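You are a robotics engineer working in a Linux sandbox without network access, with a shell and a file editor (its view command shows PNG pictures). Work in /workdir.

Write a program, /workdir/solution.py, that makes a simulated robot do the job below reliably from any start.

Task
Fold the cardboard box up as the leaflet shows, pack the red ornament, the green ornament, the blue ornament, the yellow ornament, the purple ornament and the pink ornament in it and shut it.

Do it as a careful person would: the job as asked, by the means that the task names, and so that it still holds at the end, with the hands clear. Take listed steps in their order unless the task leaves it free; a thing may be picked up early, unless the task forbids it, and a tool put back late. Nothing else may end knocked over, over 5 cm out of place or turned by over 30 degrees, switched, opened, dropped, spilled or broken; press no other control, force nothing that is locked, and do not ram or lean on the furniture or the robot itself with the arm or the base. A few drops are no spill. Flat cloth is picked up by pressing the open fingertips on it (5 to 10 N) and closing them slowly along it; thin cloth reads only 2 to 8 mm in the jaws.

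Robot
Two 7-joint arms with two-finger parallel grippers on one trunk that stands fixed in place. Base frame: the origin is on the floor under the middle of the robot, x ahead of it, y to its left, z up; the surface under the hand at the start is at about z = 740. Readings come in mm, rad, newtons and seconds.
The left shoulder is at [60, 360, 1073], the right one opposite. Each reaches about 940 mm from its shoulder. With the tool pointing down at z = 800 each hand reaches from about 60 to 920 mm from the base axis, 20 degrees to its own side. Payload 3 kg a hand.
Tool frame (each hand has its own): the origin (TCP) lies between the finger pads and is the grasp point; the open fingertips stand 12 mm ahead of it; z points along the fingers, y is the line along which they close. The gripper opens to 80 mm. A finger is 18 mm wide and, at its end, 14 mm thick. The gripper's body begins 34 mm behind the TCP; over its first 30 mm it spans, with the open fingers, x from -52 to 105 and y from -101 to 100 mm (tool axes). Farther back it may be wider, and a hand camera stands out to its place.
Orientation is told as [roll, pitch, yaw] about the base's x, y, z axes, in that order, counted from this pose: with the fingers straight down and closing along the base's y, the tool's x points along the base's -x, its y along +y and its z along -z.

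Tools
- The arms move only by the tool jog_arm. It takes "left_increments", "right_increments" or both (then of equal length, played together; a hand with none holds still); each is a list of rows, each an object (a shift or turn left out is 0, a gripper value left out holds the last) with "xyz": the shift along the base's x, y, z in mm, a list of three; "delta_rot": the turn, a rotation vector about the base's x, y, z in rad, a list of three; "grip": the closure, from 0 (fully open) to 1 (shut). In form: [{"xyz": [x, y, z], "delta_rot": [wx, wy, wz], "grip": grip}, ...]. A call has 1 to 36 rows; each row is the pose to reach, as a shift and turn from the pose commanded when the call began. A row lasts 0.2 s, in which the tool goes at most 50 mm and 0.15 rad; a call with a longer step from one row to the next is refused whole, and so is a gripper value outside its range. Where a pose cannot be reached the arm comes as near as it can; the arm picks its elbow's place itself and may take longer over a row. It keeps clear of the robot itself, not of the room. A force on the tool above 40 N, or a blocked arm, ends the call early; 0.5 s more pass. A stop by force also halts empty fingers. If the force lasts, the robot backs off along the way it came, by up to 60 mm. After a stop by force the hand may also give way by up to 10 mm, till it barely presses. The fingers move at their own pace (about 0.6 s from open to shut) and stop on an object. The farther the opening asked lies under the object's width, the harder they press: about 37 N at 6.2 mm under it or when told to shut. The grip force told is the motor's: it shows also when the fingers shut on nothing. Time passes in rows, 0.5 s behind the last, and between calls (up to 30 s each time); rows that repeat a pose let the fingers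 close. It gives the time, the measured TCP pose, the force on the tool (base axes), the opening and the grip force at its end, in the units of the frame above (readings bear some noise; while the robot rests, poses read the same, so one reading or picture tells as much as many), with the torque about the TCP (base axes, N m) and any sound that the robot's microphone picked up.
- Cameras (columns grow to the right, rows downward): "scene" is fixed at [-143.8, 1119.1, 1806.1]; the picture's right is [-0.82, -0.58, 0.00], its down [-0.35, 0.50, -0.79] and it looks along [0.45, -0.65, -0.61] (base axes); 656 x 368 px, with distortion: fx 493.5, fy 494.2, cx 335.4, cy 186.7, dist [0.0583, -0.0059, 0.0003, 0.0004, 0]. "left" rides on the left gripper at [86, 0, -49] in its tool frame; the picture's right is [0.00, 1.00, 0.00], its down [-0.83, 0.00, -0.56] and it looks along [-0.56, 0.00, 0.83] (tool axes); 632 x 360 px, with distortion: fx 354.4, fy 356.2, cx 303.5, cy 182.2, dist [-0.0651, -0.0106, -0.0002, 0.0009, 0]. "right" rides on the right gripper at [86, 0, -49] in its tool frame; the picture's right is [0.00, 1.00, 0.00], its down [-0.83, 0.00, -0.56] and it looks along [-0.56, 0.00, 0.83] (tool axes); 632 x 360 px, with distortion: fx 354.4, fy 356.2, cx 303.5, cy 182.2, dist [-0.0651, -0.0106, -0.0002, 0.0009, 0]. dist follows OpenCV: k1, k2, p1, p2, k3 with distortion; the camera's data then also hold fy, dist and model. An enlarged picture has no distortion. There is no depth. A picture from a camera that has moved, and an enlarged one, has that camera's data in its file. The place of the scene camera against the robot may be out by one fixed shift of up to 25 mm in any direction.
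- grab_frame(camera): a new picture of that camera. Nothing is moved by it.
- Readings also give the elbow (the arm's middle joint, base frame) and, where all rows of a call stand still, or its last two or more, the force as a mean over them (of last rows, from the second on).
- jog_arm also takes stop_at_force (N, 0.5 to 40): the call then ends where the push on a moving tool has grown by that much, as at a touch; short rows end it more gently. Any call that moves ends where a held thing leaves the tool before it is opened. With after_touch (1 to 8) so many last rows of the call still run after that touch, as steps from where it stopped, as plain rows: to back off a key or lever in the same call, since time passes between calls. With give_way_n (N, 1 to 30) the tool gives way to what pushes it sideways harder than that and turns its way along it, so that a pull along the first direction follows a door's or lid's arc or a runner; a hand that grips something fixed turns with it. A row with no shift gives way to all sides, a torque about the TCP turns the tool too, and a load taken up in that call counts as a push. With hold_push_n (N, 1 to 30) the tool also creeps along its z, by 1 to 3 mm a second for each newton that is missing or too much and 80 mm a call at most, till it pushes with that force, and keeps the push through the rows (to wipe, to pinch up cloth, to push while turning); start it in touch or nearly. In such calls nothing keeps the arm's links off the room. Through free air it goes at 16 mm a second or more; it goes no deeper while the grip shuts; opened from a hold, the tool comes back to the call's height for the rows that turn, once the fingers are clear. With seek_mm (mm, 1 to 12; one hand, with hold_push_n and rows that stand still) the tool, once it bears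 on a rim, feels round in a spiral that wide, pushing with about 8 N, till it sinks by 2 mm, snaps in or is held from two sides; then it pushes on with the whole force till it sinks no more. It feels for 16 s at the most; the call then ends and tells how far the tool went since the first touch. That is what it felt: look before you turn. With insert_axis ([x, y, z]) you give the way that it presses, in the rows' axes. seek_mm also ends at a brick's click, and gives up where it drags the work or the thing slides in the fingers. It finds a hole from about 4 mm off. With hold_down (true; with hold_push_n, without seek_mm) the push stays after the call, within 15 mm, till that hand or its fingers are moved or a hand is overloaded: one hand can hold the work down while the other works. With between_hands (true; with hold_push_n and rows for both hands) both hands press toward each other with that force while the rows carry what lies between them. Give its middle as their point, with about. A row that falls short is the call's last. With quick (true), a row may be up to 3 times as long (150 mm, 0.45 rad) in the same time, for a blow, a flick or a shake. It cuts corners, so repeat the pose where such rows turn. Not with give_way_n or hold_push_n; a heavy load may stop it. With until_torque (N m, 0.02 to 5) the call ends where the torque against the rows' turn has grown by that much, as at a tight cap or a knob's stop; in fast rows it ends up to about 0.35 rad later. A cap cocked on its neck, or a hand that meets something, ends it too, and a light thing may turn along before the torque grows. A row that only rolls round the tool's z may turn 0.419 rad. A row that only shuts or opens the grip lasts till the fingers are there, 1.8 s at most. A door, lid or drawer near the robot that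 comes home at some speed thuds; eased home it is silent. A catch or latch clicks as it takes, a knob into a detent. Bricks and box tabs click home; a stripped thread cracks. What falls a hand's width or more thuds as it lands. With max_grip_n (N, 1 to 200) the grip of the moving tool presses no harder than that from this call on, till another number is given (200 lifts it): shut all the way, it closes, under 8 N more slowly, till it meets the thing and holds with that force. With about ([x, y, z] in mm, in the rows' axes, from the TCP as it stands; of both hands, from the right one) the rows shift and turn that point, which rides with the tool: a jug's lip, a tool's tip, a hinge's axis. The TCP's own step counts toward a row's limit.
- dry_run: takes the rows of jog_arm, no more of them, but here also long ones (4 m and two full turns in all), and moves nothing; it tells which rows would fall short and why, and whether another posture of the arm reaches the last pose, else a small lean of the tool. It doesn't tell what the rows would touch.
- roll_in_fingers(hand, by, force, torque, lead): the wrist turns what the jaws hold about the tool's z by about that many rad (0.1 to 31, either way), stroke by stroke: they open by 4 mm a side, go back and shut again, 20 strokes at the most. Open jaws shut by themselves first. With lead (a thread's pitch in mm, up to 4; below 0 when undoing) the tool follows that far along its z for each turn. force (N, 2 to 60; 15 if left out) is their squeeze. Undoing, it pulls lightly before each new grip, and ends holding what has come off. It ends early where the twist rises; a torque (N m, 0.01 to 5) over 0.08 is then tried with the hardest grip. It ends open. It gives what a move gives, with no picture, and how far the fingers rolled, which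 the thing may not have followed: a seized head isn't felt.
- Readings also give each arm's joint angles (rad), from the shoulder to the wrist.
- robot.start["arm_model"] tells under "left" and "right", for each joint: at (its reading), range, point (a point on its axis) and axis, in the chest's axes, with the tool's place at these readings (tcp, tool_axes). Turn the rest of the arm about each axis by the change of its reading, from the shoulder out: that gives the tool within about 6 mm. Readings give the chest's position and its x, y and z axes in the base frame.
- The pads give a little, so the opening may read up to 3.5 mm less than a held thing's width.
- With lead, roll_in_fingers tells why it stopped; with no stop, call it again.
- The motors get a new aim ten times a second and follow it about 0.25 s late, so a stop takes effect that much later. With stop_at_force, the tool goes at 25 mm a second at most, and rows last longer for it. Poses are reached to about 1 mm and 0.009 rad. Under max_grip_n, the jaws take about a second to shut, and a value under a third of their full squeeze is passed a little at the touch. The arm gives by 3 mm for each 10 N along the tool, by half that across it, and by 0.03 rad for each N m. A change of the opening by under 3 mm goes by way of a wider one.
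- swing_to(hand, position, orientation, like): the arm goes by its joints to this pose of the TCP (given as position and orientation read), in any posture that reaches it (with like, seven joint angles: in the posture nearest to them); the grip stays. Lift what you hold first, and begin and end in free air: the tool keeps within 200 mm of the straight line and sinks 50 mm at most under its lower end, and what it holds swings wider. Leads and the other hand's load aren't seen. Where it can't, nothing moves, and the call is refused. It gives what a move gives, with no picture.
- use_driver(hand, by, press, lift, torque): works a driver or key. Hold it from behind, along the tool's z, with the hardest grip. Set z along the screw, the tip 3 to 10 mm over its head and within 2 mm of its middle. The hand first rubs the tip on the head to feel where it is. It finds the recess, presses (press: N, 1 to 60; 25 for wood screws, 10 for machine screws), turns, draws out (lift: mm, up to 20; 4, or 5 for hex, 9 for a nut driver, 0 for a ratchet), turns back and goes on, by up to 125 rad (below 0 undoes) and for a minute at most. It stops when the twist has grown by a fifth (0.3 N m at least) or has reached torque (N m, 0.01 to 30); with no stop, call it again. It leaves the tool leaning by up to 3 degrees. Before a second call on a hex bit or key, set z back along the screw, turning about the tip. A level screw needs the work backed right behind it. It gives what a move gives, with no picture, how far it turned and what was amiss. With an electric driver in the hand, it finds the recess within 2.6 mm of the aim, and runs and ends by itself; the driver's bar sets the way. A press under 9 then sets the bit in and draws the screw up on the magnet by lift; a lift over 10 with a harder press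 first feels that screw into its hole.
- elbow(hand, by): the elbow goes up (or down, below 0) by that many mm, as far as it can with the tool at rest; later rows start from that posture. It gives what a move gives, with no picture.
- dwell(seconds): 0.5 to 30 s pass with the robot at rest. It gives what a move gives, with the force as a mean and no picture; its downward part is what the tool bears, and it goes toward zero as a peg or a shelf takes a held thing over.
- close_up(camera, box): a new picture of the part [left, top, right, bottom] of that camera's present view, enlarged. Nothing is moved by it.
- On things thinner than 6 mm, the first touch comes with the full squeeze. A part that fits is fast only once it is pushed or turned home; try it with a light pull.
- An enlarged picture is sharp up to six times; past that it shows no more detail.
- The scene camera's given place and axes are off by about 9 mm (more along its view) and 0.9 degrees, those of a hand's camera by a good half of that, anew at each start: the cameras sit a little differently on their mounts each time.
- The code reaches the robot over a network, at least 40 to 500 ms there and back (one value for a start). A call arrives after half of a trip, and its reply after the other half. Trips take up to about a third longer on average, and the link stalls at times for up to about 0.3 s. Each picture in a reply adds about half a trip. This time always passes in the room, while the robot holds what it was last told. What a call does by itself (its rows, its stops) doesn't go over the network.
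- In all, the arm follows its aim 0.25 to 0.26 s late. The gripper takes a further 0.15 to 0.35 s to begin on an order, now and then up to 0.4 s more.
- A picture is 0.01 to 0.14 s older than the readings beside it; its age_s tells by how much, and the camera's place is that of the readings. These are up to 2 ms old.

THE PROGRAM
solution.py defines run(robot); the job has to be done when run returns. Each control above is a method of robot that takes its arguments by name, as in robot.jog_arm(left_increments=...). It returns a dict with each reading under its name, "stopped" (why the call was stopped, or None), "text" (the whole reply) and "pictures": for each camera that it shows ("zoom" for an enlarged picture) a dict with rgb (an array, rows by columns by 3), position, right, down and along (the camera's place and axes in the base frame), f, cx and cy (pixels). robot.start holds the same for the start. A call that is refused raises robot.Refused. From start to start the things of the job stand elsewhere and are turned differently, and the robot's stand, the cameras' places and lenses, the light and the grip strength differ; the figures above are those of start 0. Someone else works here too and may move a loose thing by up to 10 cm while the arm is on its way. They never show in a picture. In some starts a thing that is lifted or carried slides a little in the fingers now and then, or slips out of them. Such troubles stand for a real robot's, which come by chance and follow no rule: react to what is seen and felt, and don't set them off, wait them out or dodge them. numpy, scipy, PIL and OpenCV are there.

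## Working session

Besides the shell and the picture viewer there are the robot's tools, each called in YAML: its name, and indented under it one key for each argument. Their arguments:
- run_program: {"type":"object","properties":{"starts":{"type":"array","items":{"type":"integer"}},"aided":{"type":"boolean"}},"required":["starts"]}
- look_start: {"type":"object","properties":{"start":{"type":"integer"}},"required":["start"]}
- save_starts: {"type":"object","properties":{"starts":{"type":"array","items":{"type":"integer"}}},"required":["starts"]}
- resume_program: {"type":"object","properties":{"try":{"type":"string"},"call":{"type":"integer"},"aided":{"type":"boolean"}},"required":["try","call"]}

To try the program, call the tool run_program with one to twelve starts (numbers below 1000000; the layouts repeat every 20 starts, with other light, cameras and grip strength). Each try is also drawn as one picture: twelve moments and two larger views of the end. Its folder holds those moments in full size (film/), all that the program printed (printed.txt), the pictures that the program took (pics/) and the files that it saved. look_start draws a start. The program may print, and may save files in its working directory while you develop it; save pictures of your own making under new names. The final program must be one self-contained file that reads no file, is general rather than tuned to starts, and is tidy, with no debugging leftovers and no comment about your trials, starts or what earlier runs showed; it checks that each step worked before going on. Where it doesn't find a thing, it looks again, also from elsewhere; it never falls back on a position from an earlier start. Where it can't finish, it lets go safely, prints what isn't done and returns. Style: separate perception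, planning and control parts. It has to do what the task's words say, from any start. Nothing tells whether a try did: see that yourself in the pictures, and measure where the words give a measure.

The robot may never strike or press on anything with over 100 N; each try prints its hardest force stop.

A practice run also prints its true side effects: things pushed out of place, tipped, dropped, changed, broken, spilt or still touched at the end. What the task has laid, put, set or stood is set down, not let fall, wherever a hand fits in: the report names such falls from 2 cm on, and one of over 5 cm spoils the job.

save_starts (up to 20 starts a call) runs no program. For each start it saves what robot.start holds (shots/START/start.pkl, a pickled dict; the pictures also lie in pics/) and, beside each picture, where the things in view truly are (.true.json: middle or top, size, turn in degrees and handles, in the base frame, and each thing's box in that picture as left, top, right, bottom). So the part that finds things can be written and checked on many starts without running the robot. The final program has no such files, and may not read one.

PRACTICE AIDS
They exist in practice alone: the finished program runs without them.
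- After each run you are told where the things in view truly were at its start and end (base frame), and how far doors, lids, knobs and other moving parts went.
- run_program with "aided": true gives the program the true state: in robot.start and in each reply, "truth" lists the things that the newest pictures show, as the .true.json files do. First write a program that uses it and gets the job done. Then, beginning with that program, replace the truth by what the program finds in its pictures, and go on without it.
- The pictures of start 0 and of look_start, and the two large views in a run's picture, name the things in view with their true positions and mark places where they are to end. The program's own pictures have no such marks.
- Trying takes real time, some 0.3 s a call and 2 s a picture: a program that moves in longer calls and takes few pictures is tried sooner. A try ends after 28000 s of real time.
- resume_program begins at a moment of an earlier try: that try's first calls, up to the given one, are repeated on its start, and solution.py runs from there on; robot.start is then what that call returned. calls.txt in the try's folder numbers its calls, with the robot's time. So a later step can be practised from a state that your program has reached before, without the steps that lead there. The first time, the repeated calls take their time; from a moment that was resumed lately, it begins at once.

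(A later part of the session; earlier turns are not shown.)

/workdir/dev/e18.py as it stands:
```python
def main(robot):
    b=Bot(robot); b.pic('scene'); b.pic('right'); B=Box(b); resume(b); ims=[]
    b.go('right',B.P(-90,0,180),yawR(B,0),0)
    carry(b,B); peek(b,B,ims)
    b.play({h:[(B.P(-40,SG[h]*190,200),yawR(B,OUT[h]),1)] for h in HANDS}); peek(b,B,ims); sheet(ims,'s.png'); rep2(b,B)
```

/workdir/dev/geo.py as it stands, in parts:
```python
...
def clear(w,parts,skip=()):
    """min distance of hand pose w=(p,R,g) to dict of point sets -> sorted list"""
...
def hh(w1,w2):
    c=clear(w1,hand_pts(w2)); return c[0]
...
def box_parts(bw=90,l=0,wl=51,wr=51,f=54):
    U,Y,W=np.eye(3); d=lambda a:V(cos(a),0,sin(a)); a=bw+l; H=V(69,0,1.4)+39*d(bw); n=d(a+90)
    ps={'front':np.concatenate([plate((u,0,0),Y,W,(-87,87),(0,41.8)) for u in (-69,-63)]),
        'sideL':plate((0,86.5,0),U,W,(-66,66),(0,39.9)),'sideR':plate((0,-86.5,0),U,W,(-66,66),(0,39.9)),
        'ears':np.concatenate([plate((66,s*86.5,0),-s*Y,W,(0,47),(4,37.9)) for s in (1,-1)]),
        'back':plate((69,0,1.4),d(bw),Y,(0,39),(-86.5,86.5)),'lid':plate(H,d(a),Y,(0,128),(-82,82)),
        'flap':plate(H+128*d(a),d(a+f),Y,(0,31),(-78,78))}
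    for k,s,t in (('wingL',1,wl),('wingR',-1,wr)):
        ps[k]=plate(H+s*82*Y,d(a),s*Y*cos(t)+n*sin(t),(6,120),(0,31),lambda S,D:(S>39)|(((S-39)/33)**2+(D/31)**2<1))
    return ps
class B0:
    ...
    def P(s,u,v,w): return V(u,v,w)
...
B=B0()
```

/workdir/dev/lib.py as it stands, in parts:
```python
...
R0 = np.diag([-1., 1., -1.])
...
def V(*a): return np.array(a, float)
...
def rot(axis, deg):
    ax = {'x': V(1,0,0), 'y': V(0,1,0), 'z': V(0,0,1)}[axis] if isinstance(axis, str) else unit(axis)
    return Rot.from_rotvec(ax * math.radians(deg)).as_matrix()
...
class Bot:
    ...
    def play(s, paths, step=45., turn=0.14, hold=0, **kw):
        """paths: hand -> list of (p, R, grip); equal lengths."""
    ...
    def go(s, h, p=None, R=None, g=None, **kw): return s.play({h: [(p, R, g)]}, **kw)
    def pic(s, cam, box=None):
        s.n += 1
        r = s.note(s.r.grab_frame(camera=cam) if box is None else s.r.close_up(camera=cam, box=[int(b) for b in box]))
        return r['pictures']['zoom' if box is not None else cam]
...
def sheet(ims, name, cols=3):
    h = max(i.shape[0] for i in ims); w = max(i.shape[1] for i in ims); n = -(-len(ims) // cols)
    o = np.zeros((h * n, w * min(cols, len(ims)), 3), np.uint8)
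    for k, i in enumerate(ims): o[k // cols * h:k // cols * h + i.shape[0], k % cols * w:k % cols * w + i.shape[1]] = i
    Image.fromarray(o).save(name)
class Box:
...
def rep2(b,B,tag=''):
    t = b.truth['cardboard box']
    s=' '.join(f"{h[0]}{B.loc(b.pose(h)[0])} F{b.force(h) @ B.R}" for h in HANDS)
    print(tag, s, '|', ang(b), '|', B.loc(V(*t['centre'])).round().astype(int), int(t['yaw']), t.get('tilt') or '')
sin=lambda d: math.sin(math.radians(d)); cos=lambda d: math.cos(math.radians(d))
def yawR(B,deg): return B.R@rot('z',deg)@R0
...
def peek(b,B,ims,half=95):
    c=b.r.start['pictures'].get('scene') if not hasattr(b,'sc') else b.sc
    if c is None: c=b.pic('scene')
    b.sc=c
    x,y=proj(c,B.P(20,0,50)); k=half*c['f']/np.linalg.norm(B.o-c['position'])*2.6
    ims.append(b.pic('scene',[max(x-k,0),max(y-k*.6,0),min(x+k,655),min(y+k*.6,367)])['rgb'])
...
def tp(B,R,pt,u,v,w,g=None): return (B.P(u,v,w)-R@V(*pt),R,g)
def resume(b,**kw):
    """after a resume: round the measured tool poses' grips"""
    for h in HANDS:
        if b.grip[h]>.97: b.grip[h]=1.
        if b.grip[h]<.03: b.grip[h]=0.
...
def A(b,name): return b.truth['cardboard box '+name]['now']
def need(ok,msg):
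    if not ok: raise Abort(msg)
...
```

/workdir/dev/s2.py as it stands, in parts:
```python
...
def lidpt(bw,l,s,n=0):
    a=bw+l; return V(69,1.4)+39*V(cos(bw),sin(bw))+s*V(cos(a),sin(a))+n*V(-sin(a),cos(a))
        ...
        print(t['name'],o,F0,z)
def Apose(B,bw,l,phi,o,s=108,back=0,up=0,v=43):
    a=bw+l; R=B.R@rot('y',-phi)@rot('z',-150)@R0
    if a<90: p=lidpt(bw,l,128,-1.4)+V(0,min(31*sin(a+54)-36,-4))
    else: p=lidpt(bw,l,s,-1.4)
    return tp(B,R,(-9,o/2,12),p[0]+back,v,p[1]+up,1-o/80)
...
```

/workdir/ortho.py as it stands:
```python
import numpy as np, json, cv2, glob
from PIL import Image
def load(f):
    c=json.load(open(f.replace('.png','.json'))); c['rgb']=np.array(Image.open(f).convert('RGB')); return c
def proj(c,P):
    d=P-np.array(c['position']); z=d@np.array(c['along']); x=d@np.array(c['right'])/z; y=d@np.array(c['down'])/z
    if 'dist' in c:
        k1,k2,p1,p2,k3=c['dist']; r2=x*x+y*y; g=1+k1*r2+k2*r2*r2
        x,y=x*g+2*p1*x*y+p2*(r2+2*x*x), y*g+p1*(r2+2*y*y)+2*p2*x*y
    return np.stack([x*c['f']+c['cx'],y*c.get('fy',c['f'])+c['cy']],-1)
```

```bash
cd /workdir && ls runs/002_start2/pics runs/003_start2/pics runs/004_start0/pics runs/005_start0/pics | head -70; cat dev/e1.py; cat shots/0/pics/000_scene.true.json | head -c 3000
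```

```text
runs/002_start2/pics:
000_left.json
000_left.png
000_right.json
000_right.png
000_scene.json
000_scene.png
002_left.json
002_left.png
003_zoom.json
003_zoom.png
004_zoom.json
004_zoom.png
005_zoom.json
005_zoom.png
006_zoom.json
006_zoom.png
009_left.json
009_left.png
010_zoom.json
010_zoom.png

runs/003_start2/pics:
000_left.json
000_left.png
000_right.json
000_right.png
000_scene.json
000_scene.png
002_left.json
002_left.png
003_zoom.json
003_zoom.png
004_zoom.json
004_zoom.png
005_zoom.json
005_zoom.png
006_zoom.json
006_zoom.png
007_zoom.json
007_zoom.png
008_zoom.json
008_zoom.png
009_zoom.json
009_zoom.png
010_zoom.json
010_zoom.png
012_zoom.json
012_zoom.png
014_left.json
014_left.png
015_zoom.json
015_zoom.png
016_zoom.json
016_zoom.png
017_zoom.json
017_zoom.png
018_zoom.json
018_zoom.png
019_zoom.json
019_zoom.png
021_zoom.json
021_zoom.png
022_zoom.json
022_zoom.png
023_zoom.json
023_zoom.png
025_left.json
025_left.png
026_zoom.json
def run(robot):
    b=Bot(robot); ims=[]
    P=V(480,120,960)
    p,R=look_pose(V(480,-130,955),P-V(0,0,5),V(0,0,1))
    print(p,R)
    b.play({'left':[(P,rot('z',90)@R0,0.5)],'right':[(p,R,0)]})
    for yaw,g in ((90,0.5),(0,0.5),(-90,1)):
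        b.go('left',P,rot('z',yaw)@R0,g,hold=4)
        c=b.pic('right'); ims.append(c['rgb'][::-1,::-1]); x,y=proj(c,P)
        z=b.pic('right',[x-70,y-30,x+70,y+50]); im=z['rgb'].copy()
        for d in range(-40,41,10):
            for e in (-12,0,10,20,34):
                q=proj(z,b.pose('left')[0]+V(d,0,e)); cv2.circle(im,(int(q[0]),int(q[1])),1,(255,0,0),-1)
        ims.append(im[::-1,::-1])
    sheet(ims,'s.png',2)
{"time_s": 0.0, "things": [{"name": "cardboard box", "centre": [513.0, 139.0, 741.0], "size": [173.0, 138.0, 3.0], "yaw": -89.0, "tilt": 0, "foot_top_z": [740.0, 743.0], "box": [318, 200, 384, 247]}, {"name": "red ornament", "centre": [434.0, -52.0, 754.0], "size": [42.0, 42.0, 16.0], "yaw": -90.0, "tilt": 0, "foot_top_z": [746.0, 762.0], "box": [396, 192, 408, 203]}, {"name": "cardboard box inside", "top": [515.0, 139.0, 743.0], "size": [146.0, 101.0], "yaw": -89.0}, {"name": "green ornament", "centre": [434.0, -128.0, 754.0], "size": [42.0, 42.0, 16.0], "yaw": -73.0, "tilt": 0, "foot_top_z": [746.0, 762.0], "box": [406, 180, 418, 192]}, {"name": "blue ornament", "centre": [510.0, -52.0, 754.0], "size": [42.0, 42.0, 16.0], "yaw": -56.0, "tilt": 0, "foot_top_z": [746.0, 762.0], "box": [376, 184, 389, 195]}, {"name": "yellow ornament", "centre": [510.0, -128.0, 754.0], "size": [42.0, 42.0, 16.0], "yaw": -39.0, "tilt": 0, "foot_top_z": [746.0, 762.0], "box": [387, 173, 399, 183]}, {"name": "purple ornament", "centre": [586.0, -52.0, 754.0], "size": [42.0, 42.0, 16.0], "yaw": -22.0, "tilt": 0, "foot_top_z": [746.0, 762.0], "box": [358, 176, 371, 188]}, {"name": "pink ornament", "centre": [586.0, -128.0, 754.0], "size": [42.0, 42.0, 16.0], "yaw": -5.0, "tilt": 0, "foot_top_z": [746.0, 762.0], "box": [369, 167, 381, 177]}, {"name": "cardboard box left side",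 "centre": [512.0, 245.0, 741.0], "moves": "turns", "axis": [1.0, 0.01, 0.0], "pivot": [512.0, 226.0, 741.0], "now": 0.0, "shut_open": [90.0, 0.0], "box": [311, 230, 354, 255]}, {"name": "cardboard box left front ear", "centre": [422.0, 244.0, 741.0], "handles": [[404.0, 236.0, 741.0]], "moves": "turns", "axis": [-0.01, 1.0, 0.0], "pivot": [447.0, 245.0, 741.0], "now": 0.0, "shut_open": [90.0, 0.0], "box": [347, 247, 368, 259]}, {"name": "cardboard box left back ear", "centre": [600.0, 246.0, 741.0], "handles": [[617.0, 238.0, 741.0]], "moves": "turns", "axis": [0.01, -1.0, 0.0], "pivot": [578.0, 246.0, 741.0], "now": 0.0, "shut_open": [90.0, 0.0], "box": [302, 225, 318, 237]}, {"name": "blue t-shirt", "centre": [477.0, -310.0, 766.0], "corners": [[492.0, -415.0, 758.0], [565.0, -350.0, 754.0], [467.0, -205.0, 758.0], [371.0, -287.0, 756.0]], "top_z": 804.0, "box": [396, 136, 452, 174]}, {"name": "cardboard box front wall", "centre": [424.0, 138.0, 741.0], "moves": "turns", "axis": [-0.01, 1.0, 0.0], "pivot": [444.0, 138.0, 741.0], "now": -0.0, "shut_open": [90.0, 0.0], "box": [355, 216, 394, 253]}, {"name": "cardboard box back wall", "centre": [602.0, 140.0, 741.0], "moves": "turns", "axis": [0.01, -1.0, 0.0], "pivot": [582.0, 140.0, 741.0], "now": -0.0, "shut_open": [90.0, 0.0], "box": [308, 196, 347, 229]}, {"name": "cardboard box wall top", "centre": [402.0, 138.0, 741.0], "moves": "turns", "axis": [-0.01, 1.0, 0.0], "pivot": [405.0, 138.0, 741.0], "now": -0.0, "shut_open": [90.0, 0.0], "box": [367, 221, 395, 253]}, {"name": "folded red t-shirt", "centre": [713.0, -272.0, 770.0], "size": [180.0
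```

```bash
cd /workdir && python3 -c "
from PIL import Image
import glob
fs=['runs/002_start2/pics/'+f for f in ('002_left.png','003_zoom.png','004_zoom.png','005_zoom.png','006_zoom.png','010_zoom.png')]
ims=[Image.open(f).convert('RGB') for f in fs]; print([i.size for i in ims])
W=max(i.width for i in ims); H=max(i.height for i in ims)
o=Image.new('RGB',(2*W,3*H))
for k,i in enumerate(ims): o.paste(i,(k%2*W,k//2*H))
o.save('m.png')"
```

```text
[(632, 360), (632, 357), (632, 357), (632, 357), (632, 357), (656, 373)]
```

View /workdir/m.png

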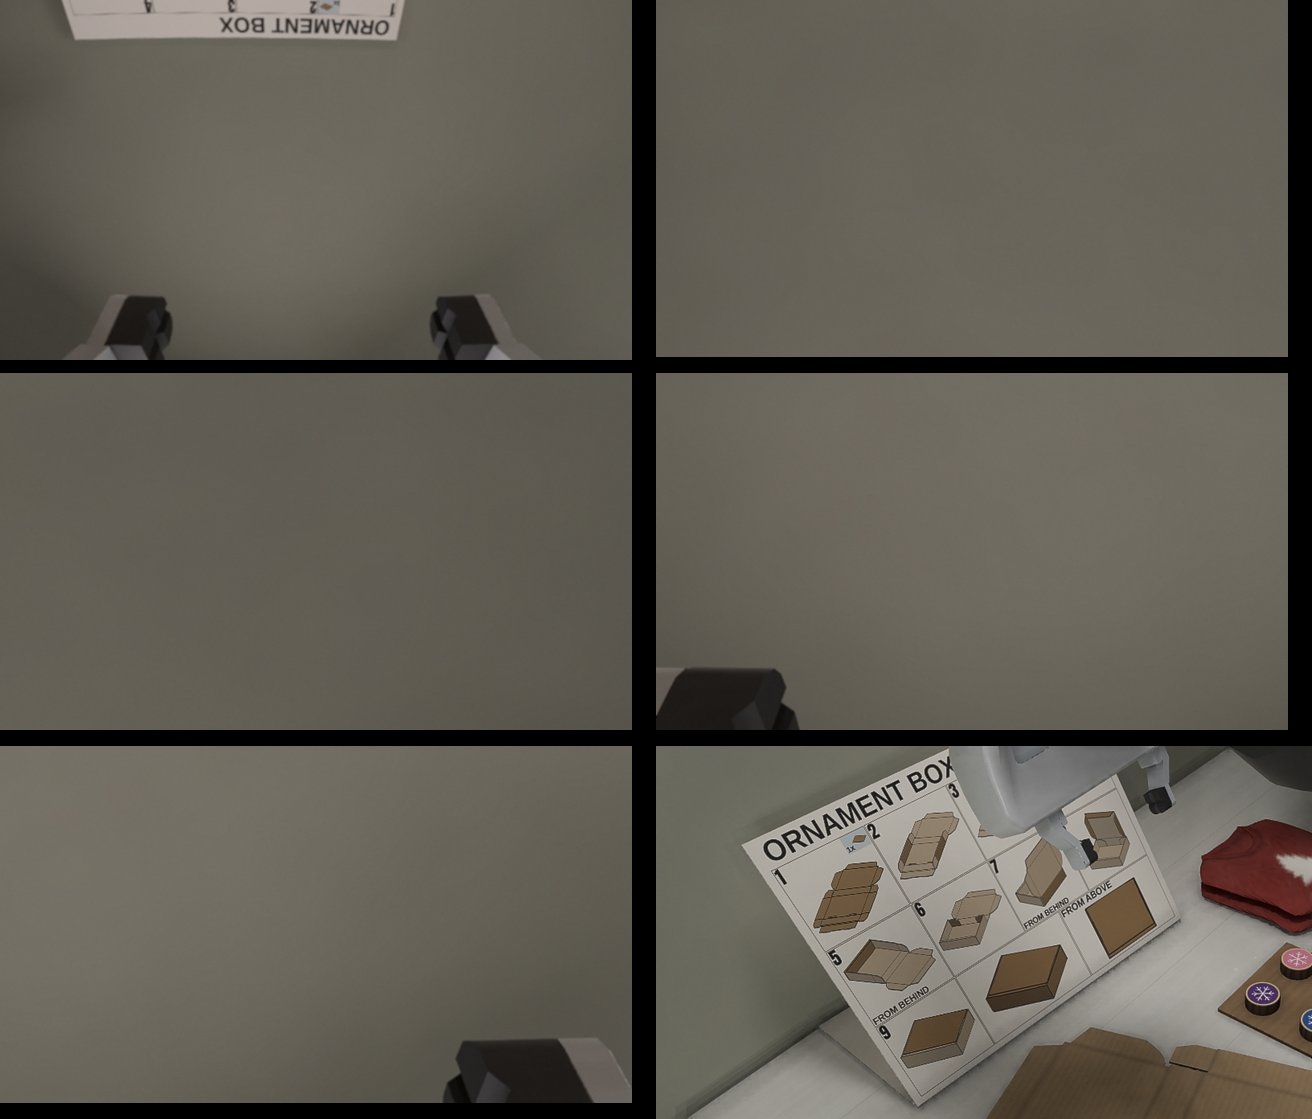

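```bash
cd /workdir && cat > /tmp/t2.py <<'EOF'
import sys; sys.path.insert(0,'/workdir')
from ortho import *
import math
outs=[]
for f in sorted(glob.glob('runs/003_start2/pics/*.png')):
    c=load(f); a=np.array(c['along']); p=np.array(c['position'])
    if a[2]<-.8: 
        t=p+a*(742.8-p[2])/a[2]; print(f,t.round(),round(c['f']),p.round())
print(json.load(open('shots/2/pics/000_scene.true.json'))['things'][0])
EOF
python3 /tmp/t2.py
```

```text
runs/003_start2/pics/000_left.png [694. 152. 743.] 354 [ 458.  151. 1088.]
runs/003_start2/pics/000_right.png [ 708. -344.  743.] 354 [ 512. -344. 1029.]
runs/003_start2/pics/014_left.png [438. 150. 743.] 354 [ 436.  150. 1190.]
runs/003_start2/pics/015_zoom.png [438. 150. 743.] 1326 [ 436.  150. 1190.]
runs/003_start2/pics/016_zoom.png [438. 150. 743.] 1328 [ 436.  150. 1190.]
runs/003_start2/pics/017_zoom.png [438. 150. 743.] 1374 [ 436.  150. 1190.]
runs/003_start2/pics/018_zoom.png [438. 150. 743.] 1376 [ 436.  150. 1190.]
runs/003_start2/pics/019_zoom.png [438. 150. 743.] 1374 [ 436.  150. 1190.]
runs/003_start2/pics/021_zoom.png [438. 150. 743.] 1376 [ 436.  150. 1190.]
runs/003_start2/pics/022_zoom.png [438. 150. 743.] 1328 [ 436.  150. 1190.]
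runs/003_start2/pics/023_zoom.png [438. 150. 743.] 1331 [ 436.  150. 1190.]
runs/003_start2/pics/025_left.png [360. 130. 743.] 354 [ 357.  131. 1188.]
runs/003_start2/pics/026_zoom.png [360. 130. 743.] 1326 [ 357.  131. 1188.]
runs/003_start2/pics/027_zoom.png [360. 130. 743.] 1328 [ 357.  131. 1188.]
runs/003_start2/pics/028_zoom.png [360. 130. 743.] 1374 [ 357.  131. 1188.]
runs/003_start2/pics/029_zoom.png [360. 130. 743.] 1376 [ 357.  131. 1188.]
runs/003_start2/pics/030_zoom.png [360. 130. 743.] 1374 [ 357.  131. 1188.]
runs/003_start2/pics/032_zoom.png [360. 130. 743.] 1376 [ 357.  131. 1188.]
runs/003_start2/pics/033_zoom.png [360. 130. 743.] 1328 [ 357.  131. 1188.]
runs/003_start2/pics/034_zoom.png [360. 130. 743.] 1331 [ 357.  131. 1188.]
{'name': 'cardboard box', 'centre': [386.0, 134.0, 741.0], 'size': [173.0, 138.0, 3.0], 'yaw': -72.0, 'tilt': 0, 'foot_top_z': [740.0, 743.0], 'box': [294, 193, 400, 291]}
```

```bash
cd /workdir && cat > /tmp/t2.py <<'EOF'
import sys; sys.path.insert(0,'/workdir')
from ortho import *
import math
k=3
U,Vv=np.meshgrid(np.arange(-175,285,1/k),np.arange(145,-145,-1/k))
t=math.radians(18); P=np.stack([386+U*math.cos(t)-Vv*math.sin(t),134+U*math.sin(t)+Vv*math.cos(t),U*0+742.8],-1)
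out=np.zeros(U.shape+(3,),np.uint8)
for n in ('014_left','015_zoom','016_zoom','017_zoom','018_zoom','019_zoom','021_zoom','022_zoom','023_zoom'):
    c=load(f'runs/003_start2/pics/{n}.png'); q=proj(c,P).astype(np.float32); h,w=c['rgb'].shape[:2]
    m=(q[...,0]>1)&(q[...,0]<w-2)&(q[...,1]>1)&(q[...,1]<h-2)
    out[m]=cv2.remap(c['rgb'],q[...,0],q[...,1],cv2.INTER_LINEAR)[m]
for u in range(-160,281,20):
    for v in range(-140,141,20): cv2.circle(out,((u+175)*k,(145-v)*k),1,(255,0,0) if u%100 or v%100 else (0,0,255),-1)
Image.fromarray(out).save('m.png')
EOF
python3 /tmp/t2.py
```

```text
(no output)
```

View /workdir/m.png

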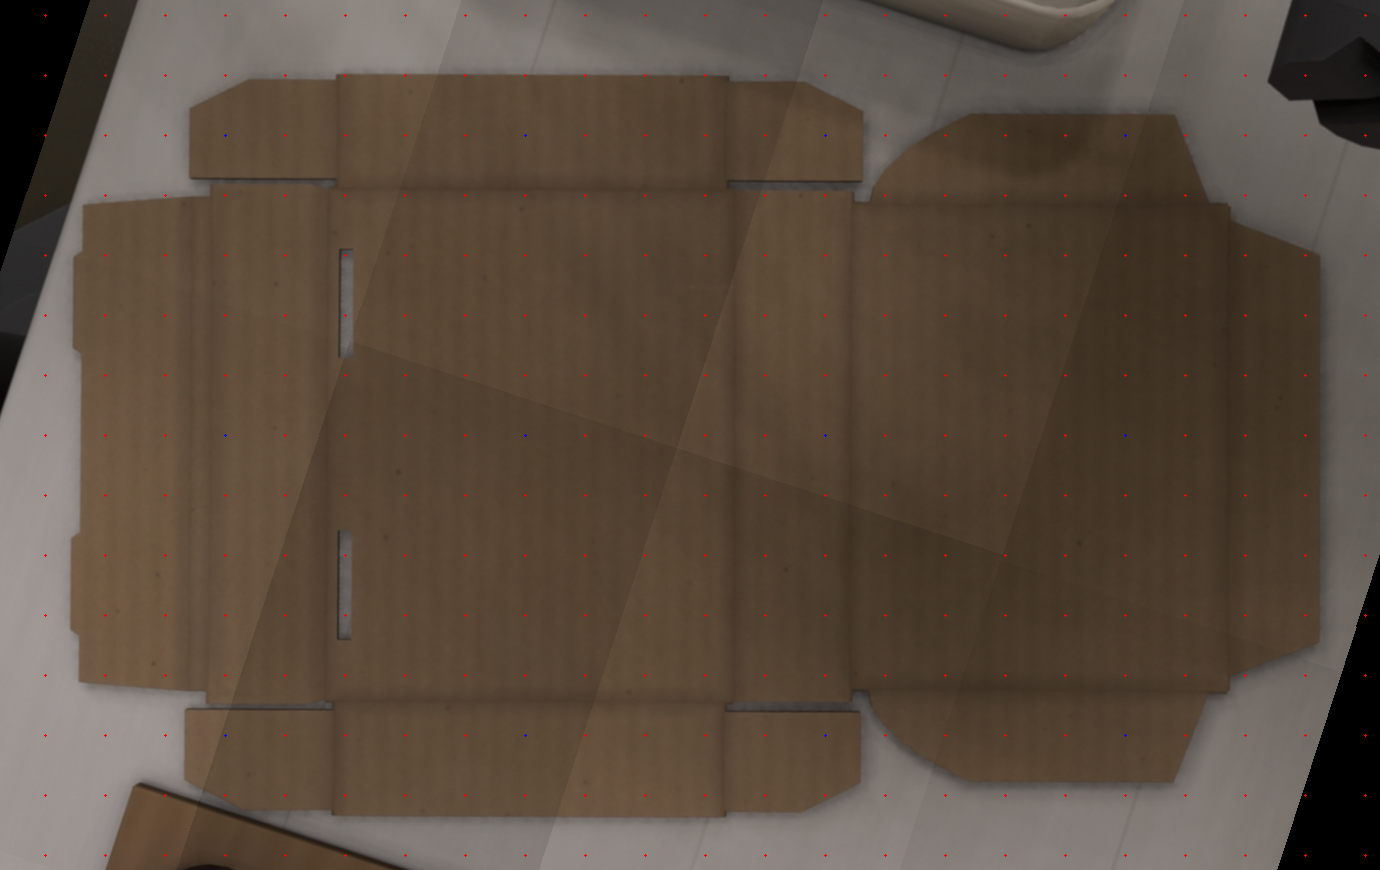

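```bash
cd /workdir && sed -i 's/lambda S,D:(S>39)|(((S-39)\/33)\*\*2+(D\/31)\*\*2<1))/lambda S,D:(D<np.interp(S,[6,9,16,26,39],[0,9,17,24,31.1]))\&(S<120-D*.35))/' dev/geo.py && python3 - <<'EOF'
s=open('/workdir/dev/s2.py').read()
s=s[:s.index('def Apose')]+'''def Apose(B,bw,l,phi,lean,vo=108,s=116,back=0,up=0):
    a=bw+l; R=B.R@rot('y',-phi)@rot('x',-lean)@rot('z',-180)@R0
    if a<90: p=lidpt(bw,l,128,-1.4)+V(0,min(31*sin(a+54)-36,-4))
    else: p=lidpt(bw,l,s,-1.4)
    return tp(B,R,(-9,40,12),p[0]+back,vo-80*cos(lean),p[1]+up,0)
def Bpose(B,bw,l,phi,v,s=97,n=19,lean=20):
    p=lidpt(bw,l,s,n); R=B.R@rot('y',-phi)@rot('x',lean)@rot('z',90)@R0
    return tp(B,R,(-9,0,12),p[0],-v,p[1],1)
def stop_front(B,du=0,w=25): return tp(B,B.R@rot('y',-20)@R0,(-9,0,12),-70.4-du,0,w,0)
PUSH=((19,-4,3),(24,-9,7),(29,-14,11),(34,-19,15),(38,-27,20))
def carry(b,B,bw0=41):
    b.play({'right':[stop_front(B,15,w) for w in (110,55,30)]+[stop_front(B,1)],'left':[Apose(B,bw0,0,0,0,back=15,up=u) for u in (70,30,10,0)]},hold=1)
    b.play({'left':[Apose(B,bw,l,0,0) for bw,l in zip(np.linspace(bw0,82,7),np.linspace(0,7,7))]+[Apose(B,88,8,0,0,s=118),Apose(B,90,13,0,0)]},hold=1); rep2(b,B,'103'); need(A(b,'lid flap')>40,'flap')
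    b.play({'left':[Apose(B,90,*k) for k in PUSH]},hold=1); rep2(b,B,'128')
    b.play({'right':[stop_front(B,15),stop_front(B,40,60),(B.P(-110,-110,110),yawR(B,45),1),(B.P(-50,-150,120),yawR(B,90),1),Bpose(B,90,38,-27,112)]},hold=1); rep2(b,B,'beside')
    b.play({'left':[Apose(B,90,38,-27,20,v) for v in (104,98,92,87,83,80.5)],'right':[Bpose(B,90,38,-27,v) for v in (104,98,92,87,83,80.5)]},hold=2); rep2(b,B,'squeeze'); need(A(b,'left lid wing')>80,'lw')
    for L in ((42,46,50),(55,60),(65,70,74)):
        b.play({'left':[Apose(B,90,l,l-65,20,80.5) for l in L],'right':[Bpose(B,90,l,l-65,80.5) for l in L]},hold=1); rep2(b,B,90+L[-1])
    b.play({'left':[Apose(B,90,74,9,20,v) for v in (84,90)],'right':[Bpose(B,90,74,9,v) for v in (84,90)]},hold=1); rep2(b,B,'open')
    b.play({'left':[Apose(B,90,74,9,20,90,up=u) for u in (5,10,20,50)],'right':[Bpose(B,90,74,9,v) for v in (95,100,110,120)]},step=10,hold=1); rep2(b,B,'free')
'''
open('/workdir/dev/s2.py','w').write(s)
EOF
cat > /tmp/t1.py <<'EOF'
exec(open('/workdir/dev/geo.py').read()); exec(open('/workdir/dev/s2.py').read())
def show(tag,L,R,ps): print(tag,hh(L,R),'L',clear(L,ps)[:4],'R',clear(R,ps)[:3])
for bw,l in ((41,0),(55,2),(70,5),(82,7),(88,8),(90,13)): show((bw,l),Apose(B,bw,l,0,0),stop_front(B),box_parts(bw,l))
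for k in PUSH: show(k,Apose(B,90,*k),stop_front(B),box_parts(90,k[0]))
for v,t in ((108,51),(92,70),(82.5,90)): show(v,Apose(B,90,38,-27,20,v),Bpose(B,90,38,-27,v),box_parts(90,38,t,t))
for l in (50,60,74): show(l,Apose(B,90,l,l-65,20,82.5),Bpose(B,90,l,l-65,82.5),box_parts(90,l,90,90))
EOF
python3 /tmp/t1.py
```

```text
(41, 0) (215.6, 'block', 'block') L [(-0.5, 'f+', 'flap'), (0.0, 'f+', 'lid'), (8.8, 'body', 'flap'), (14.3, 'cam', 'flap')] R [(0.3, 'f+', 'front'), (0.3, 'f-', 'front'), (26.6, 'f+', 'sideL')]
(55, 2) (193.7, 'block', 'block') L [(-0.1, 'f+', 'flap'), (0.0, 'f+', 'lid'), (8.7, 'body', 'flap'), (19.7, 'block', 'flap')] R [(0.3, 'f+', 'front'), (0.3, 'f-', 'front'), (26.6, 'f+', 'sideL')]
(70, 5) (156.6, 'block', 'wrist') L [(0.0, 'f+', 'lid'), (0.3, 'f+', 'flap'), (12.4, 'body', 'flap'), (19.8, 'block', 'flap')] R [(0.3, 'f+', 'front'), (0.3, 'f-', 'front'), (26.6, 'f+', 'sideL')]
(82, 7) (120.6, 'block', 'wrist') L [(0.0, 'f+', 'lid'), (0.6, 'f+', 'flap'), (15.7, 'body', 'flap'), (19.8, 'f-', 'wingL')] R [(0.3, 'f+', 'front'), (0.3, 'f-', 'front'), (26.6, 'f+', 'sideL')]
(88, 8) (105.1, 'block', 'wrist') L [(0.0, 'f+', 'lid'), (1.9, 'f+', 'flap'), (19.8, 'f-', 'wingL'), (24.1, 'body', 'flap')] R [(0.3, 'f+', 'front'), (0.3, 'f-', 'front'), (26.6, 'f+', 'sideL')]
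(90, 13) (89.9, 'block', 'wrist') L [(0.0, 'f+', 'lid'), (3.5, 'f+', 'flap'), (19.8, 'f-', 'wingL'), (26.0, 'f-', 'lid')] R [(0.3, 'f+', 'front'), (0.3, 'f-', 'front'), (26.6, 'f+', 'sideL')]
(19, -4, 3) (82.2, 'block', 'wrist') L [(0.1, 'f+', 'lid'), (5.7, 'f+', 'flap'), (18.7, 'f-', 'wingL'), (26.0, 'f-', 'lid')] R [(0.3, 'f+', 'front'), (0.3, 'f-', 'front'), (26.6, 'f+', 'sideL')]
(24, -9, 7) (77.4, 'block', 'wrist') L [(0.1, 'f+', 'lid'), (7.6, 'f+', 'flap'), (16.3, 'f-', 'wingL'), (26.0, 'f-', 'lid')] R [(0.3, 'f+', 'front'), (0.3, 'f-', 'front'), (26.6, 'f+', 'sideL')]
(29, -14, 11) (72.7, 'block', 'wrist') L [(0.1, 'f+', 'lid'), (9.0, 'f+', 'flap'), (13.1, 'f-', 'wingL'), (26.0, 'f-', 'lid')] R [(0.3, 'f+', 'front'), (0.3, 'f-', 'front'), (26.6, 'f+', 'sideL')]
(34, -19, 15) (67.4, 'f+', 'block') L [(0.1, 'f+', 'lid'), (9.4, 'f-', 'wingL'), (10.0, 'f+', 'flap'), (25.8, 'body', 'lid')] R [(0.3, 'f+', 'front'), (0.3, 'f-', 'front'), (26.6, 'f+', 'sideL')]
(38, -27, 20) (59.5, 'f-', 'body1') L [(0.2, 'f+', 'lid'), (5.4, 'f-', 'wingL'), (10.8, 'f+', 'flap'), (24.4, 'body', 'lid')] R [(0.3, 'f+', 'front'), (0.3, 'f-', 'front'), (23.8, 'block', 'flap')]
108 (81.4, 'body', 'block') L [(0.2, 'f+', 'lid'), (5.4, 'f-', 'wingL'), (10.8, 'f+', 'flap'), (24.4, 'body', 'lid')] R [(5.4, 'f+', 'wingR'), (6.9, 'f-', 'wingR'), (28.3, 'f-', 'lid')]
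92 (51.2, 'body', 'block') L [(0.1, 'f-', 'wingL'), (0.2, 'f+', 'lid'), (10.8, 'f+', 'flap'), (14.6, 'f-', 'lid')] R [(-0.3, 'f+', 'wingR'), (1.6, 'f-', 'wingR'), (13.2, 'f-', 'lid')]
82.5 (33.3, 'body', 'block') L [(-0.6, 'f-', 'wingL'), (0.2, 'f+', 'lid'), (5.9, 'f-', 'lid'), (10.8, 'f+', 'flap')] R [(-0.7, 'f-', 'wingR'), (-0.5, 'f+', 'wingR'), (4.3, 'f-', 'lid')]
50 (33.3, 'body', 'block') L [(-0.6, 'f-', 'wingL'), (0.2, 'f+', 'lid'), (5.9, 'f-', 'lid'), (10.8, 'f+', 'flap')] R [(-0.7, 'f-', 'wingR'), (-0.5, 'f+', 'wingR'), (4.3, 'f-', 'lid')]
60 (33.3, 'body', 'block') L [(-0.6, 'f-', 'wingL'), (0.2, 'f+', 'lid'), (5.9, 'f-', 'lid'), (10.8, 'f+', 'flap')] R [(-0.7, 'f-', 'wingR'), (-0.5, 'f+', 'wingR'), (4.3, 'f-', 'lid')]
74 (33.3, 'body', 'block') L [(-0.6, 'f-', 'wingL'), (0.2, 'f+', 'lid'), (4.7, 'f-', 'sideL'), (5.9, 'f-', 'lid')] R [(-0.7, 'f-', 'wingR'), (-0.5, 'f+', 'wingR'), (4.3, 'f-', 'lid')]
```

```bash
cd /workdir && ./mk dev/st.py dev/s2.py dev/e18.py
```

```text
(no output)
```

resume_program:
  try: "048_start0"
  call: 182
  aided: true

```text
start 0: the program ran to its end; ended at 345 s after 8 calls; force stops 0; side effects: ornament box lid is still touched; ornament box right dust is still touched; picture: runs/054_start0/film.png
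truly, at the start (base frame, mm): cardboard box middle [513.0, 139.0, 741.0], turned -89.0 degrees; red ornament middle [434.0, -52.0, 754.0], turned -90.0 degrees; cardboard box inside top [515.0, 139.0, 743.0], turned -89.0 degrees; green ornament middle [434.0, -128.0, 754.0], turned -73.0 degrees; blue ornament middle [510.0, -52.0, 754.0], turned -56.0 degrees; yellow ornament middle [510.0, -128.0, 754.0], turned -39.0 degrees; purple ornament middle [586.0, -52.0, 754.0], turned -22.0 degrees; pink ornament middle [586.0, -128.0, 754.0], turned -5.0 degrees; cardboard box left side middle [512.0, 245.0, 741.0], turned to 0.0 degrees (shut 90.0, open 0.0); cardboard box left front ear middle [422.0, 244.0, 741.0], turned to 0.0 degrees (shut 90.0, open 0.0); cardboard box left back ear middle [600.0, 246.0, 741.0], turned to 0.0 degrees (shut 90.0, open 0.0); blue t-shirt middle [477.0, -310.0, 766.0]; cardboard box front wall middle [424.0, 138.0, 741.0], turned to -0.0 degrees (shut 90.0, open 0.0); cardboard box back wall middle [602.0, 140.0, 741.0], turned to -0.0 degrees (shut 90.0, open 0.0); cardboard box wall top middle [402.0, 138.0, 741.0], turned to -0.0 degrees (shut 90.0, open 0.0); folded red t-shirt middle [713.0, -272.0, 770.0], turned -89.0 degrees
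truly, at the end (base frame, mm): cardboard box middle [405.0, 106.0, 741.0], turned -63.0 degrees; red ornament middle [435.0, 134.0, 751.0], turned -61.0 degrees; cardboard box inside top [407.0, 107.0, 743.0], turned -63.0 degrees; green ornament middle [458.0, 82.0, 751.0], turned -49.0 degrees; blue ornament middle [386.0, 107.0, 751.0], turned -28.0 degrees; yellow ornament middle [510.0, -128.0, 754.0], turned -39.0 degrees; purple ornament middle [411.0, 171.0, 751.0], turned 7.0 degrees; pink ornament middle [416.0, 70.0, 751.0], turned 24.0 degrees; cardboard box right lid wing middle [517.0, 61.0, 845.0], turned to 50.0 degrees (shut 90.0, open 0.0); cardboard box lid middle [486.0, 147.0, 841.0], turned to 16.7 degrees (shut 90.0, open 0.0); cardboard box lid flap middle [481.0, 145.0, 915.0], turned to 53.4 degrees (shut 90.0, open 0.0); cardboard box left lid wing middle [435.0, 223.0, 845.0], turned to 50.8 degrees (shut 90.0, open 0.0); cardboard box right back ear middle [491.0, 78.0, 761.0], turned to 96.2 degrees (shut 90.0, open 0.0); cardboard box right side middle [444.0, 29.0, 761.0], turned to 90.1 degrees (shut 90.0, open 0.0); cardboard box back wall middle [474.0, 141.0, 760.0], turned to 67.7 degrees (shut 90.0, open 0.0); cardboard box left back ear middle [433.0, 192.0, 761.0], turned to 95.5 degrees (shut 90.0, open 0.0)
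truly, parts that move: cardboard box left side turns from 90 (shut) to 0 (open) degrees: 0 at the start, 0 to 89.9 on the way, 89.9 at the end; cardboard box left front ear turns from 90 (shut) to 0 (open) degrees: 0 at the start, 0 to 0 on the way, 0 at the end; cardboard box left back ear turns from 90 (shut) to 0 (open) degrees: 0 at the start, 0 to 98 on the way, 95.5 at the end; cardboard box front wall turns from 90 (shut) to 0 (open) degrees: -0 at the start, -0 to 89.3 on the way, 89.3 at the end; cardboard box back wall turns from 90 (shut) to 0 (open) degrees: -0 at the start, -0 to 70.7 on the way, 67.7 at the end; cardboard box wall top turns from 90 (shut) to 0 (open) degrees: -0 at the start, -0 to 82.5 on the way, 82.5 at the end; cardboard box lid flap turns from 90 (shut) to 0 (open) degrees: 53.6 at the start, 53.4 to 53.6 on the way, 53.4 at the end; cardboard box lid turns from 90 (shut) to 0 (open) degrees: -0.2 at the start, -0.2 to 31.2 on the way, 16.7 at the end
103 l[ 52.4  68.7 166.6] F[ 0.9  0.1 -0.3] r[-85.1  -0.2  32.6] F[-1.4 -0.8 -0.7] | bw?41 fw:89 iw:96 lbe?96 llw:51 ls:90 l:10 lf:54 rbe?99 rlw?51 rs:90 wt:82 | [-1  0  3] -89 1
128 l[  6.5  74.3 127.8] F[1.1 0.7 0.8] r[-85.   -0.   32.7] F[-0.7  0.3  1.3] | bw?41 fw:89 iw:96 lbe:98 llw:51 ls:90 l:31 lf:53 rbe?99 rlw?51 rs?90 wt:82 | [ 3  3 15] -87 11
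beside l[  6.1  74.1 127.1] F[0.2 0.4 0.8] r[  -3.3 -123.6  112.7] F[0.2 0.2 0. ] | bw:71 fw?89 iw?96 lbe:96 llw:51 ls?90 l:16 lf:53 rbe:96 rlw:50 rs:90 wt?82 | [-82 -15   1] -74 
squeeze l[  6.1  47.1 126.9] F[0.6 0.5 0. ] r[ -3.7 -92.9 112.1] F[-0.2 -0.1 -0.3] | bw:68 fw?89 iw?96 lbe:96 llw:51 ls?90 l:17 lf:53 rbe:96 rlw:50 rs:90 wt?82 | [-100  -17    1] -63 
ABORT lw
```

```bash
cd /workdir && cat > dev/e19.py <<'EOF'
def main(robot):
    b=Bot(robot); b.pic('scene'); b.pic('right'); B=Box(b); resume(b); ims=[]; bw0=41
    b.go('right',B.P(-90,0,180),yawR(B,0),0)
    b.play({'right':[stop_front(B,15,w) for w in (110,55,30)]+[stop_front(B,1)],'left':[Apose(B,bw0,0,0,0,back=15,up=u) for u in (70,30,10,0)]},hold=4); rep2(b,B,'0')
    b.play({'left':[Apose(B,bw,l,0,0) for bw,l in zip(np.linspace(bw0,82,7),np.linspace(0,7,7))]},hold=4); rep2(b,B,'89')
    b.play({'left':[Apose(B,88,8,0,0,s=118),Apose(B,90,13,0,0)]},hold=4); rep2(b,B,'103')
    for k in PUSH: b.play({'left':[Apose(B,90,*k)]},hold=4); rep2(b,B,k[0]); peek(b,B,ims,70) if k[0] in (24,38) else 0
    b.play({'left':[Apose(B,90,38,-27,20,s=s) for s in (110,104)]},hold=4); rep2(b,B,'slide')
    sheet(ims,'s.png',2)
EOF
./mk dev/st.py dev/s2.py dev/e19.py
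```

```text
(no output)
```

resume_program:
  try: "048_start0"
  call: 182
  aided: true

```text
start 0: the program ran to its end; ended at 349 s after 15 calls; force stops 0; side effects: ornament box front is still touched; ornament box lid is still touched; picture: runs/055_start0/film.png
truly, at the start (base frame, mm): cardboard box middle [513.0, 139.0, 741.0], turned -89.0 degrees; red ornament middle [434.0, -52.0, 754.0], turned -90.0 degrees; cardboard box inside top [515.0, 139.0, 743.0], turned -89.0 degrees; green ornament middle [434.0, -128.0, 754.0], turned -73.0 degrees; blue ornament middle [510.0, -52.0, 754.0], turned -56.0 degrees; yellow ornament middle [510.0, -128.0, 754.0], turned -39.0 degrees; purple ornament middle [586.0, -52.0, 754.0], turned -22.0 degrees; pink ornament middle [586.0, -128.0, 754.0], turned -5.0 degrees; cardboard box left side middle [512.0, 245.0, 741.0], turned to 0.0 degrees (shut 90.0, open 0.0); cardboard box left front ear middle [422.0, 244.0, 741.0], turned to 0.0 degrees (shut 90.0, open 0.0); cardboard box left back ear middle [600.0, 246.0, 741.0], turned to 0.0 degrees (shut 90.0, open 0.0); blue t-shirt middle [477.0, -310.0, 766.0]; cardboard box front wall middle [424.0, 138.0, 741.0], turned to -0.0 degrees (shut 90.0, open 0.0); cardboard box back wall middle [602.0, 140.0, 741.0], turned to -0.0 degrees (shut 90.0, open 0.0); cardboard box wall top middle [402.0, 138.0, 741.0], turned to -0.0 degrees (shut 90.0, open 0.0); folded red t-shirt middle [713.0, -272.0, 770.0], turned -89.0 degrees
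truly, at the end (base frame, mm): cardboard box middle [508.0, 128.0, 753.0], turned -87.0 degrees; red ornament middle [535.0, 133.0, 768.0], turned -87.0 degrees; cardboard box inside top [509.0, 128.0, 755.0], turned -87.0 degrees; green ornament middle [537.0, 79.0, 768.0], turned -71.0 degrees; blue ornament middle [481.0, 129.0, 758.0], turned -53.0 degrees; yellow ornament middle [510.0, -128.0, 754.0], turned -39.0 degrees; purple ornament middle [530.0, 176.0, 767.0], turned -18.0 degrees; pink ornament middle [492.0, 87.0, 760.0], turned -1.0 degrees; cardboard box wall top middle [436.0, 124.0, 781.0], turned to 82.5 degrees (shut 90.0, open 0.0); cardboard box front wall middle [436.0, 124.0, 761.0], turned to 89.3 degrees (shut 90.0, open 0.0); cardboard box left lid wing middle [509.0, 219.0, 843.0], turned to 50.8 degrees (shut 90.0, open 0.0); cardboard box inner wall middle [443.0, 124.0, 763.0], turned to 96.4 degrees (shut 90.0, open 0.0); cardboard box left front ear middle [436.0, 186.0, 761.0], turned to 89.5 degrees (shut 90.0, open 0.0); cardboard box lid middle [523.0, 128.0, 849.0], turned to 33.5 degrees (shut 90.0, open 0.0); cardboard box left back ear middle [562.0, 195.0, 783.0], turned to 98.2 degrees (shut 90.0, open 0.0); cardboard box left side middle [500.0, 214.0, 773.0], turned to 89.9 degrees (shut 90.0, open 0.0)
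truly, parts that move: cardboard box left side turns from 90 (shut) to 0 (open) degrees: 0 at the start, 0 to 89.9 on the way, 89.9 at the end; cardboard box left front ear turns from 90 (shut) to 0 (open) degrees: 0 at the start, 0 to 89.5 on the way, 89.5 at the end; cardboard box left back ear turns from 90 (shut) to 0 (open) degrees: 0 at the start, 0 to 98.2 on the way, 98.2 at the end; cardboard box front wall turns from 90 (shut) to 0 (open) degrees: -0 at the start, -0 to 89.3 on the way, 89.3 at the end; cardboard box back wall turns from 90 (shut) to 0 (open) degrees: -0 at the start, -0 to 41.4 on the way, 41.4 at the end; cardboard box wall top turns from 90 (shut) to 0 (open) degrees: -0 at the start, -0 to 82.5 on the way, 82.5 at the end; cardboard box lid flap turns from 90 (shut) to 0 (open) degrees: 53.6 at the start, 53.4 to 53.6 on the way, 53.4 at the end; cardboard box lid turns from 90 (shut) to 0 (open) degrees: -0.2 at the start, -0.2 to 33.5 on the way, 33.5 at the end
0 l[218.5  66.7 116.9] F[-0.7  0.7  1.2] r[-85.   -0.   32.5] F[0.7 0.2 0.7] | bw?41 fw:89 iw:96 lbe?96 llw:51 ls:90 lf:54 rbe?99 rlw?51 rs:90 wt:82 | [0 0 1] -89 
89 l[ 85.8  69.5 163. ] F[ 0.6  0.1 -0.2] r[-84.9  -0.1  32.5] F[-0.1 -0.2  1. ] | bw?41 fw:89 iw:96 lbe?96 llw:51 ls:90 l:6 lf:54 rbe?99 rlw?51 rs:90 wt:82 | [-1  0  2] -89 
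103 l[ 52.7  68.3 165.2] F[ 0.9 -0.7  0. ] r[-85.2  -0.   32.5] F[-0.6 -0.1 -0.5] | bw?41 fw:89 iw:96 lbe?96 llw:51 ls:90 l:10 lf:54 rbe?99 rlw?51 rs:90 wt:82 | [-1  0  3] -89 1
19 l[ 42.4  68.8 159.9] F[1.3 0.7 1. ] r[-85.2  -0.1  32.5] F[-1.4  0.4  0. ] | bw?41 fw:89 iw:96 lbe?96 llw:51 ls:90 l:14 lf:54 rbe?99 rlw?51 rs:90 wt:82 | [-1  0  6] -89 4
24 l[ 33.2  69.1 152.5] F[ 1.2 -0.6  0. ] r[-85.1  -0.   32.5] F[-1.2  0.1 -0.9] | bw?41 fw:89 iw:96 lbe:98 llw:51 ls:90 l:16 lf:54 rbe?99 rlw?51 rs?90 wt:82 | [ 1  0 12] -89 9
29 l[ 23.3  71.5 143.2] F[1.5 0.1 1.7] r[-85.    0.1  32.5] F[-1.9  0.5 -0.7] | bw?41 fw:89 iw:96 lbe:98 lfe:90 llw:51 ls?90 l:19 lf:53 rbe?99 rlw?51 rs?90 wt:82 | [ 2  0 19] -89 14
34 l[ 12.8  72.6 136. ] F[ 1.9 -1.   1.2] r[-85.2  -0.1  32.4] F[-1.7  0.3 -0.7] | bw?41 fw:89 iw:96 lbe:98 lfe:90 llw:51 ls?90 l:25 lf:53 rbe?99 rlw?51 rs?90 wt:82 | [ 2  1 20] -88 16
38 l[  5.5  75.2 126.2] F[0.6 0.3 1.4] r[-85.1   0.2  32.5] F[-0.5 -0.7 -0.2] | bw?41 fw:89 iw:96 lbe:98 lfe:90 llw:51 ls:90 l:31 lf?53 rbe?99 rlw?51 rs?90 wt:82 | [ 4  3 20] -86 16
slide l[ 13.3  74.9 116.6] F[1.3 0.4 0.8] r[-85.1   0.3  32.7] F[-0.8  0.6 -0.7] | bw?41 fw:89 iw:96 lbe:98 lfe:90 llw:51 ls:90 l:34 lf?53 rbe?99 rlw?51 rs?90 wt:82 | [ 3  3 13] -87 10
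```

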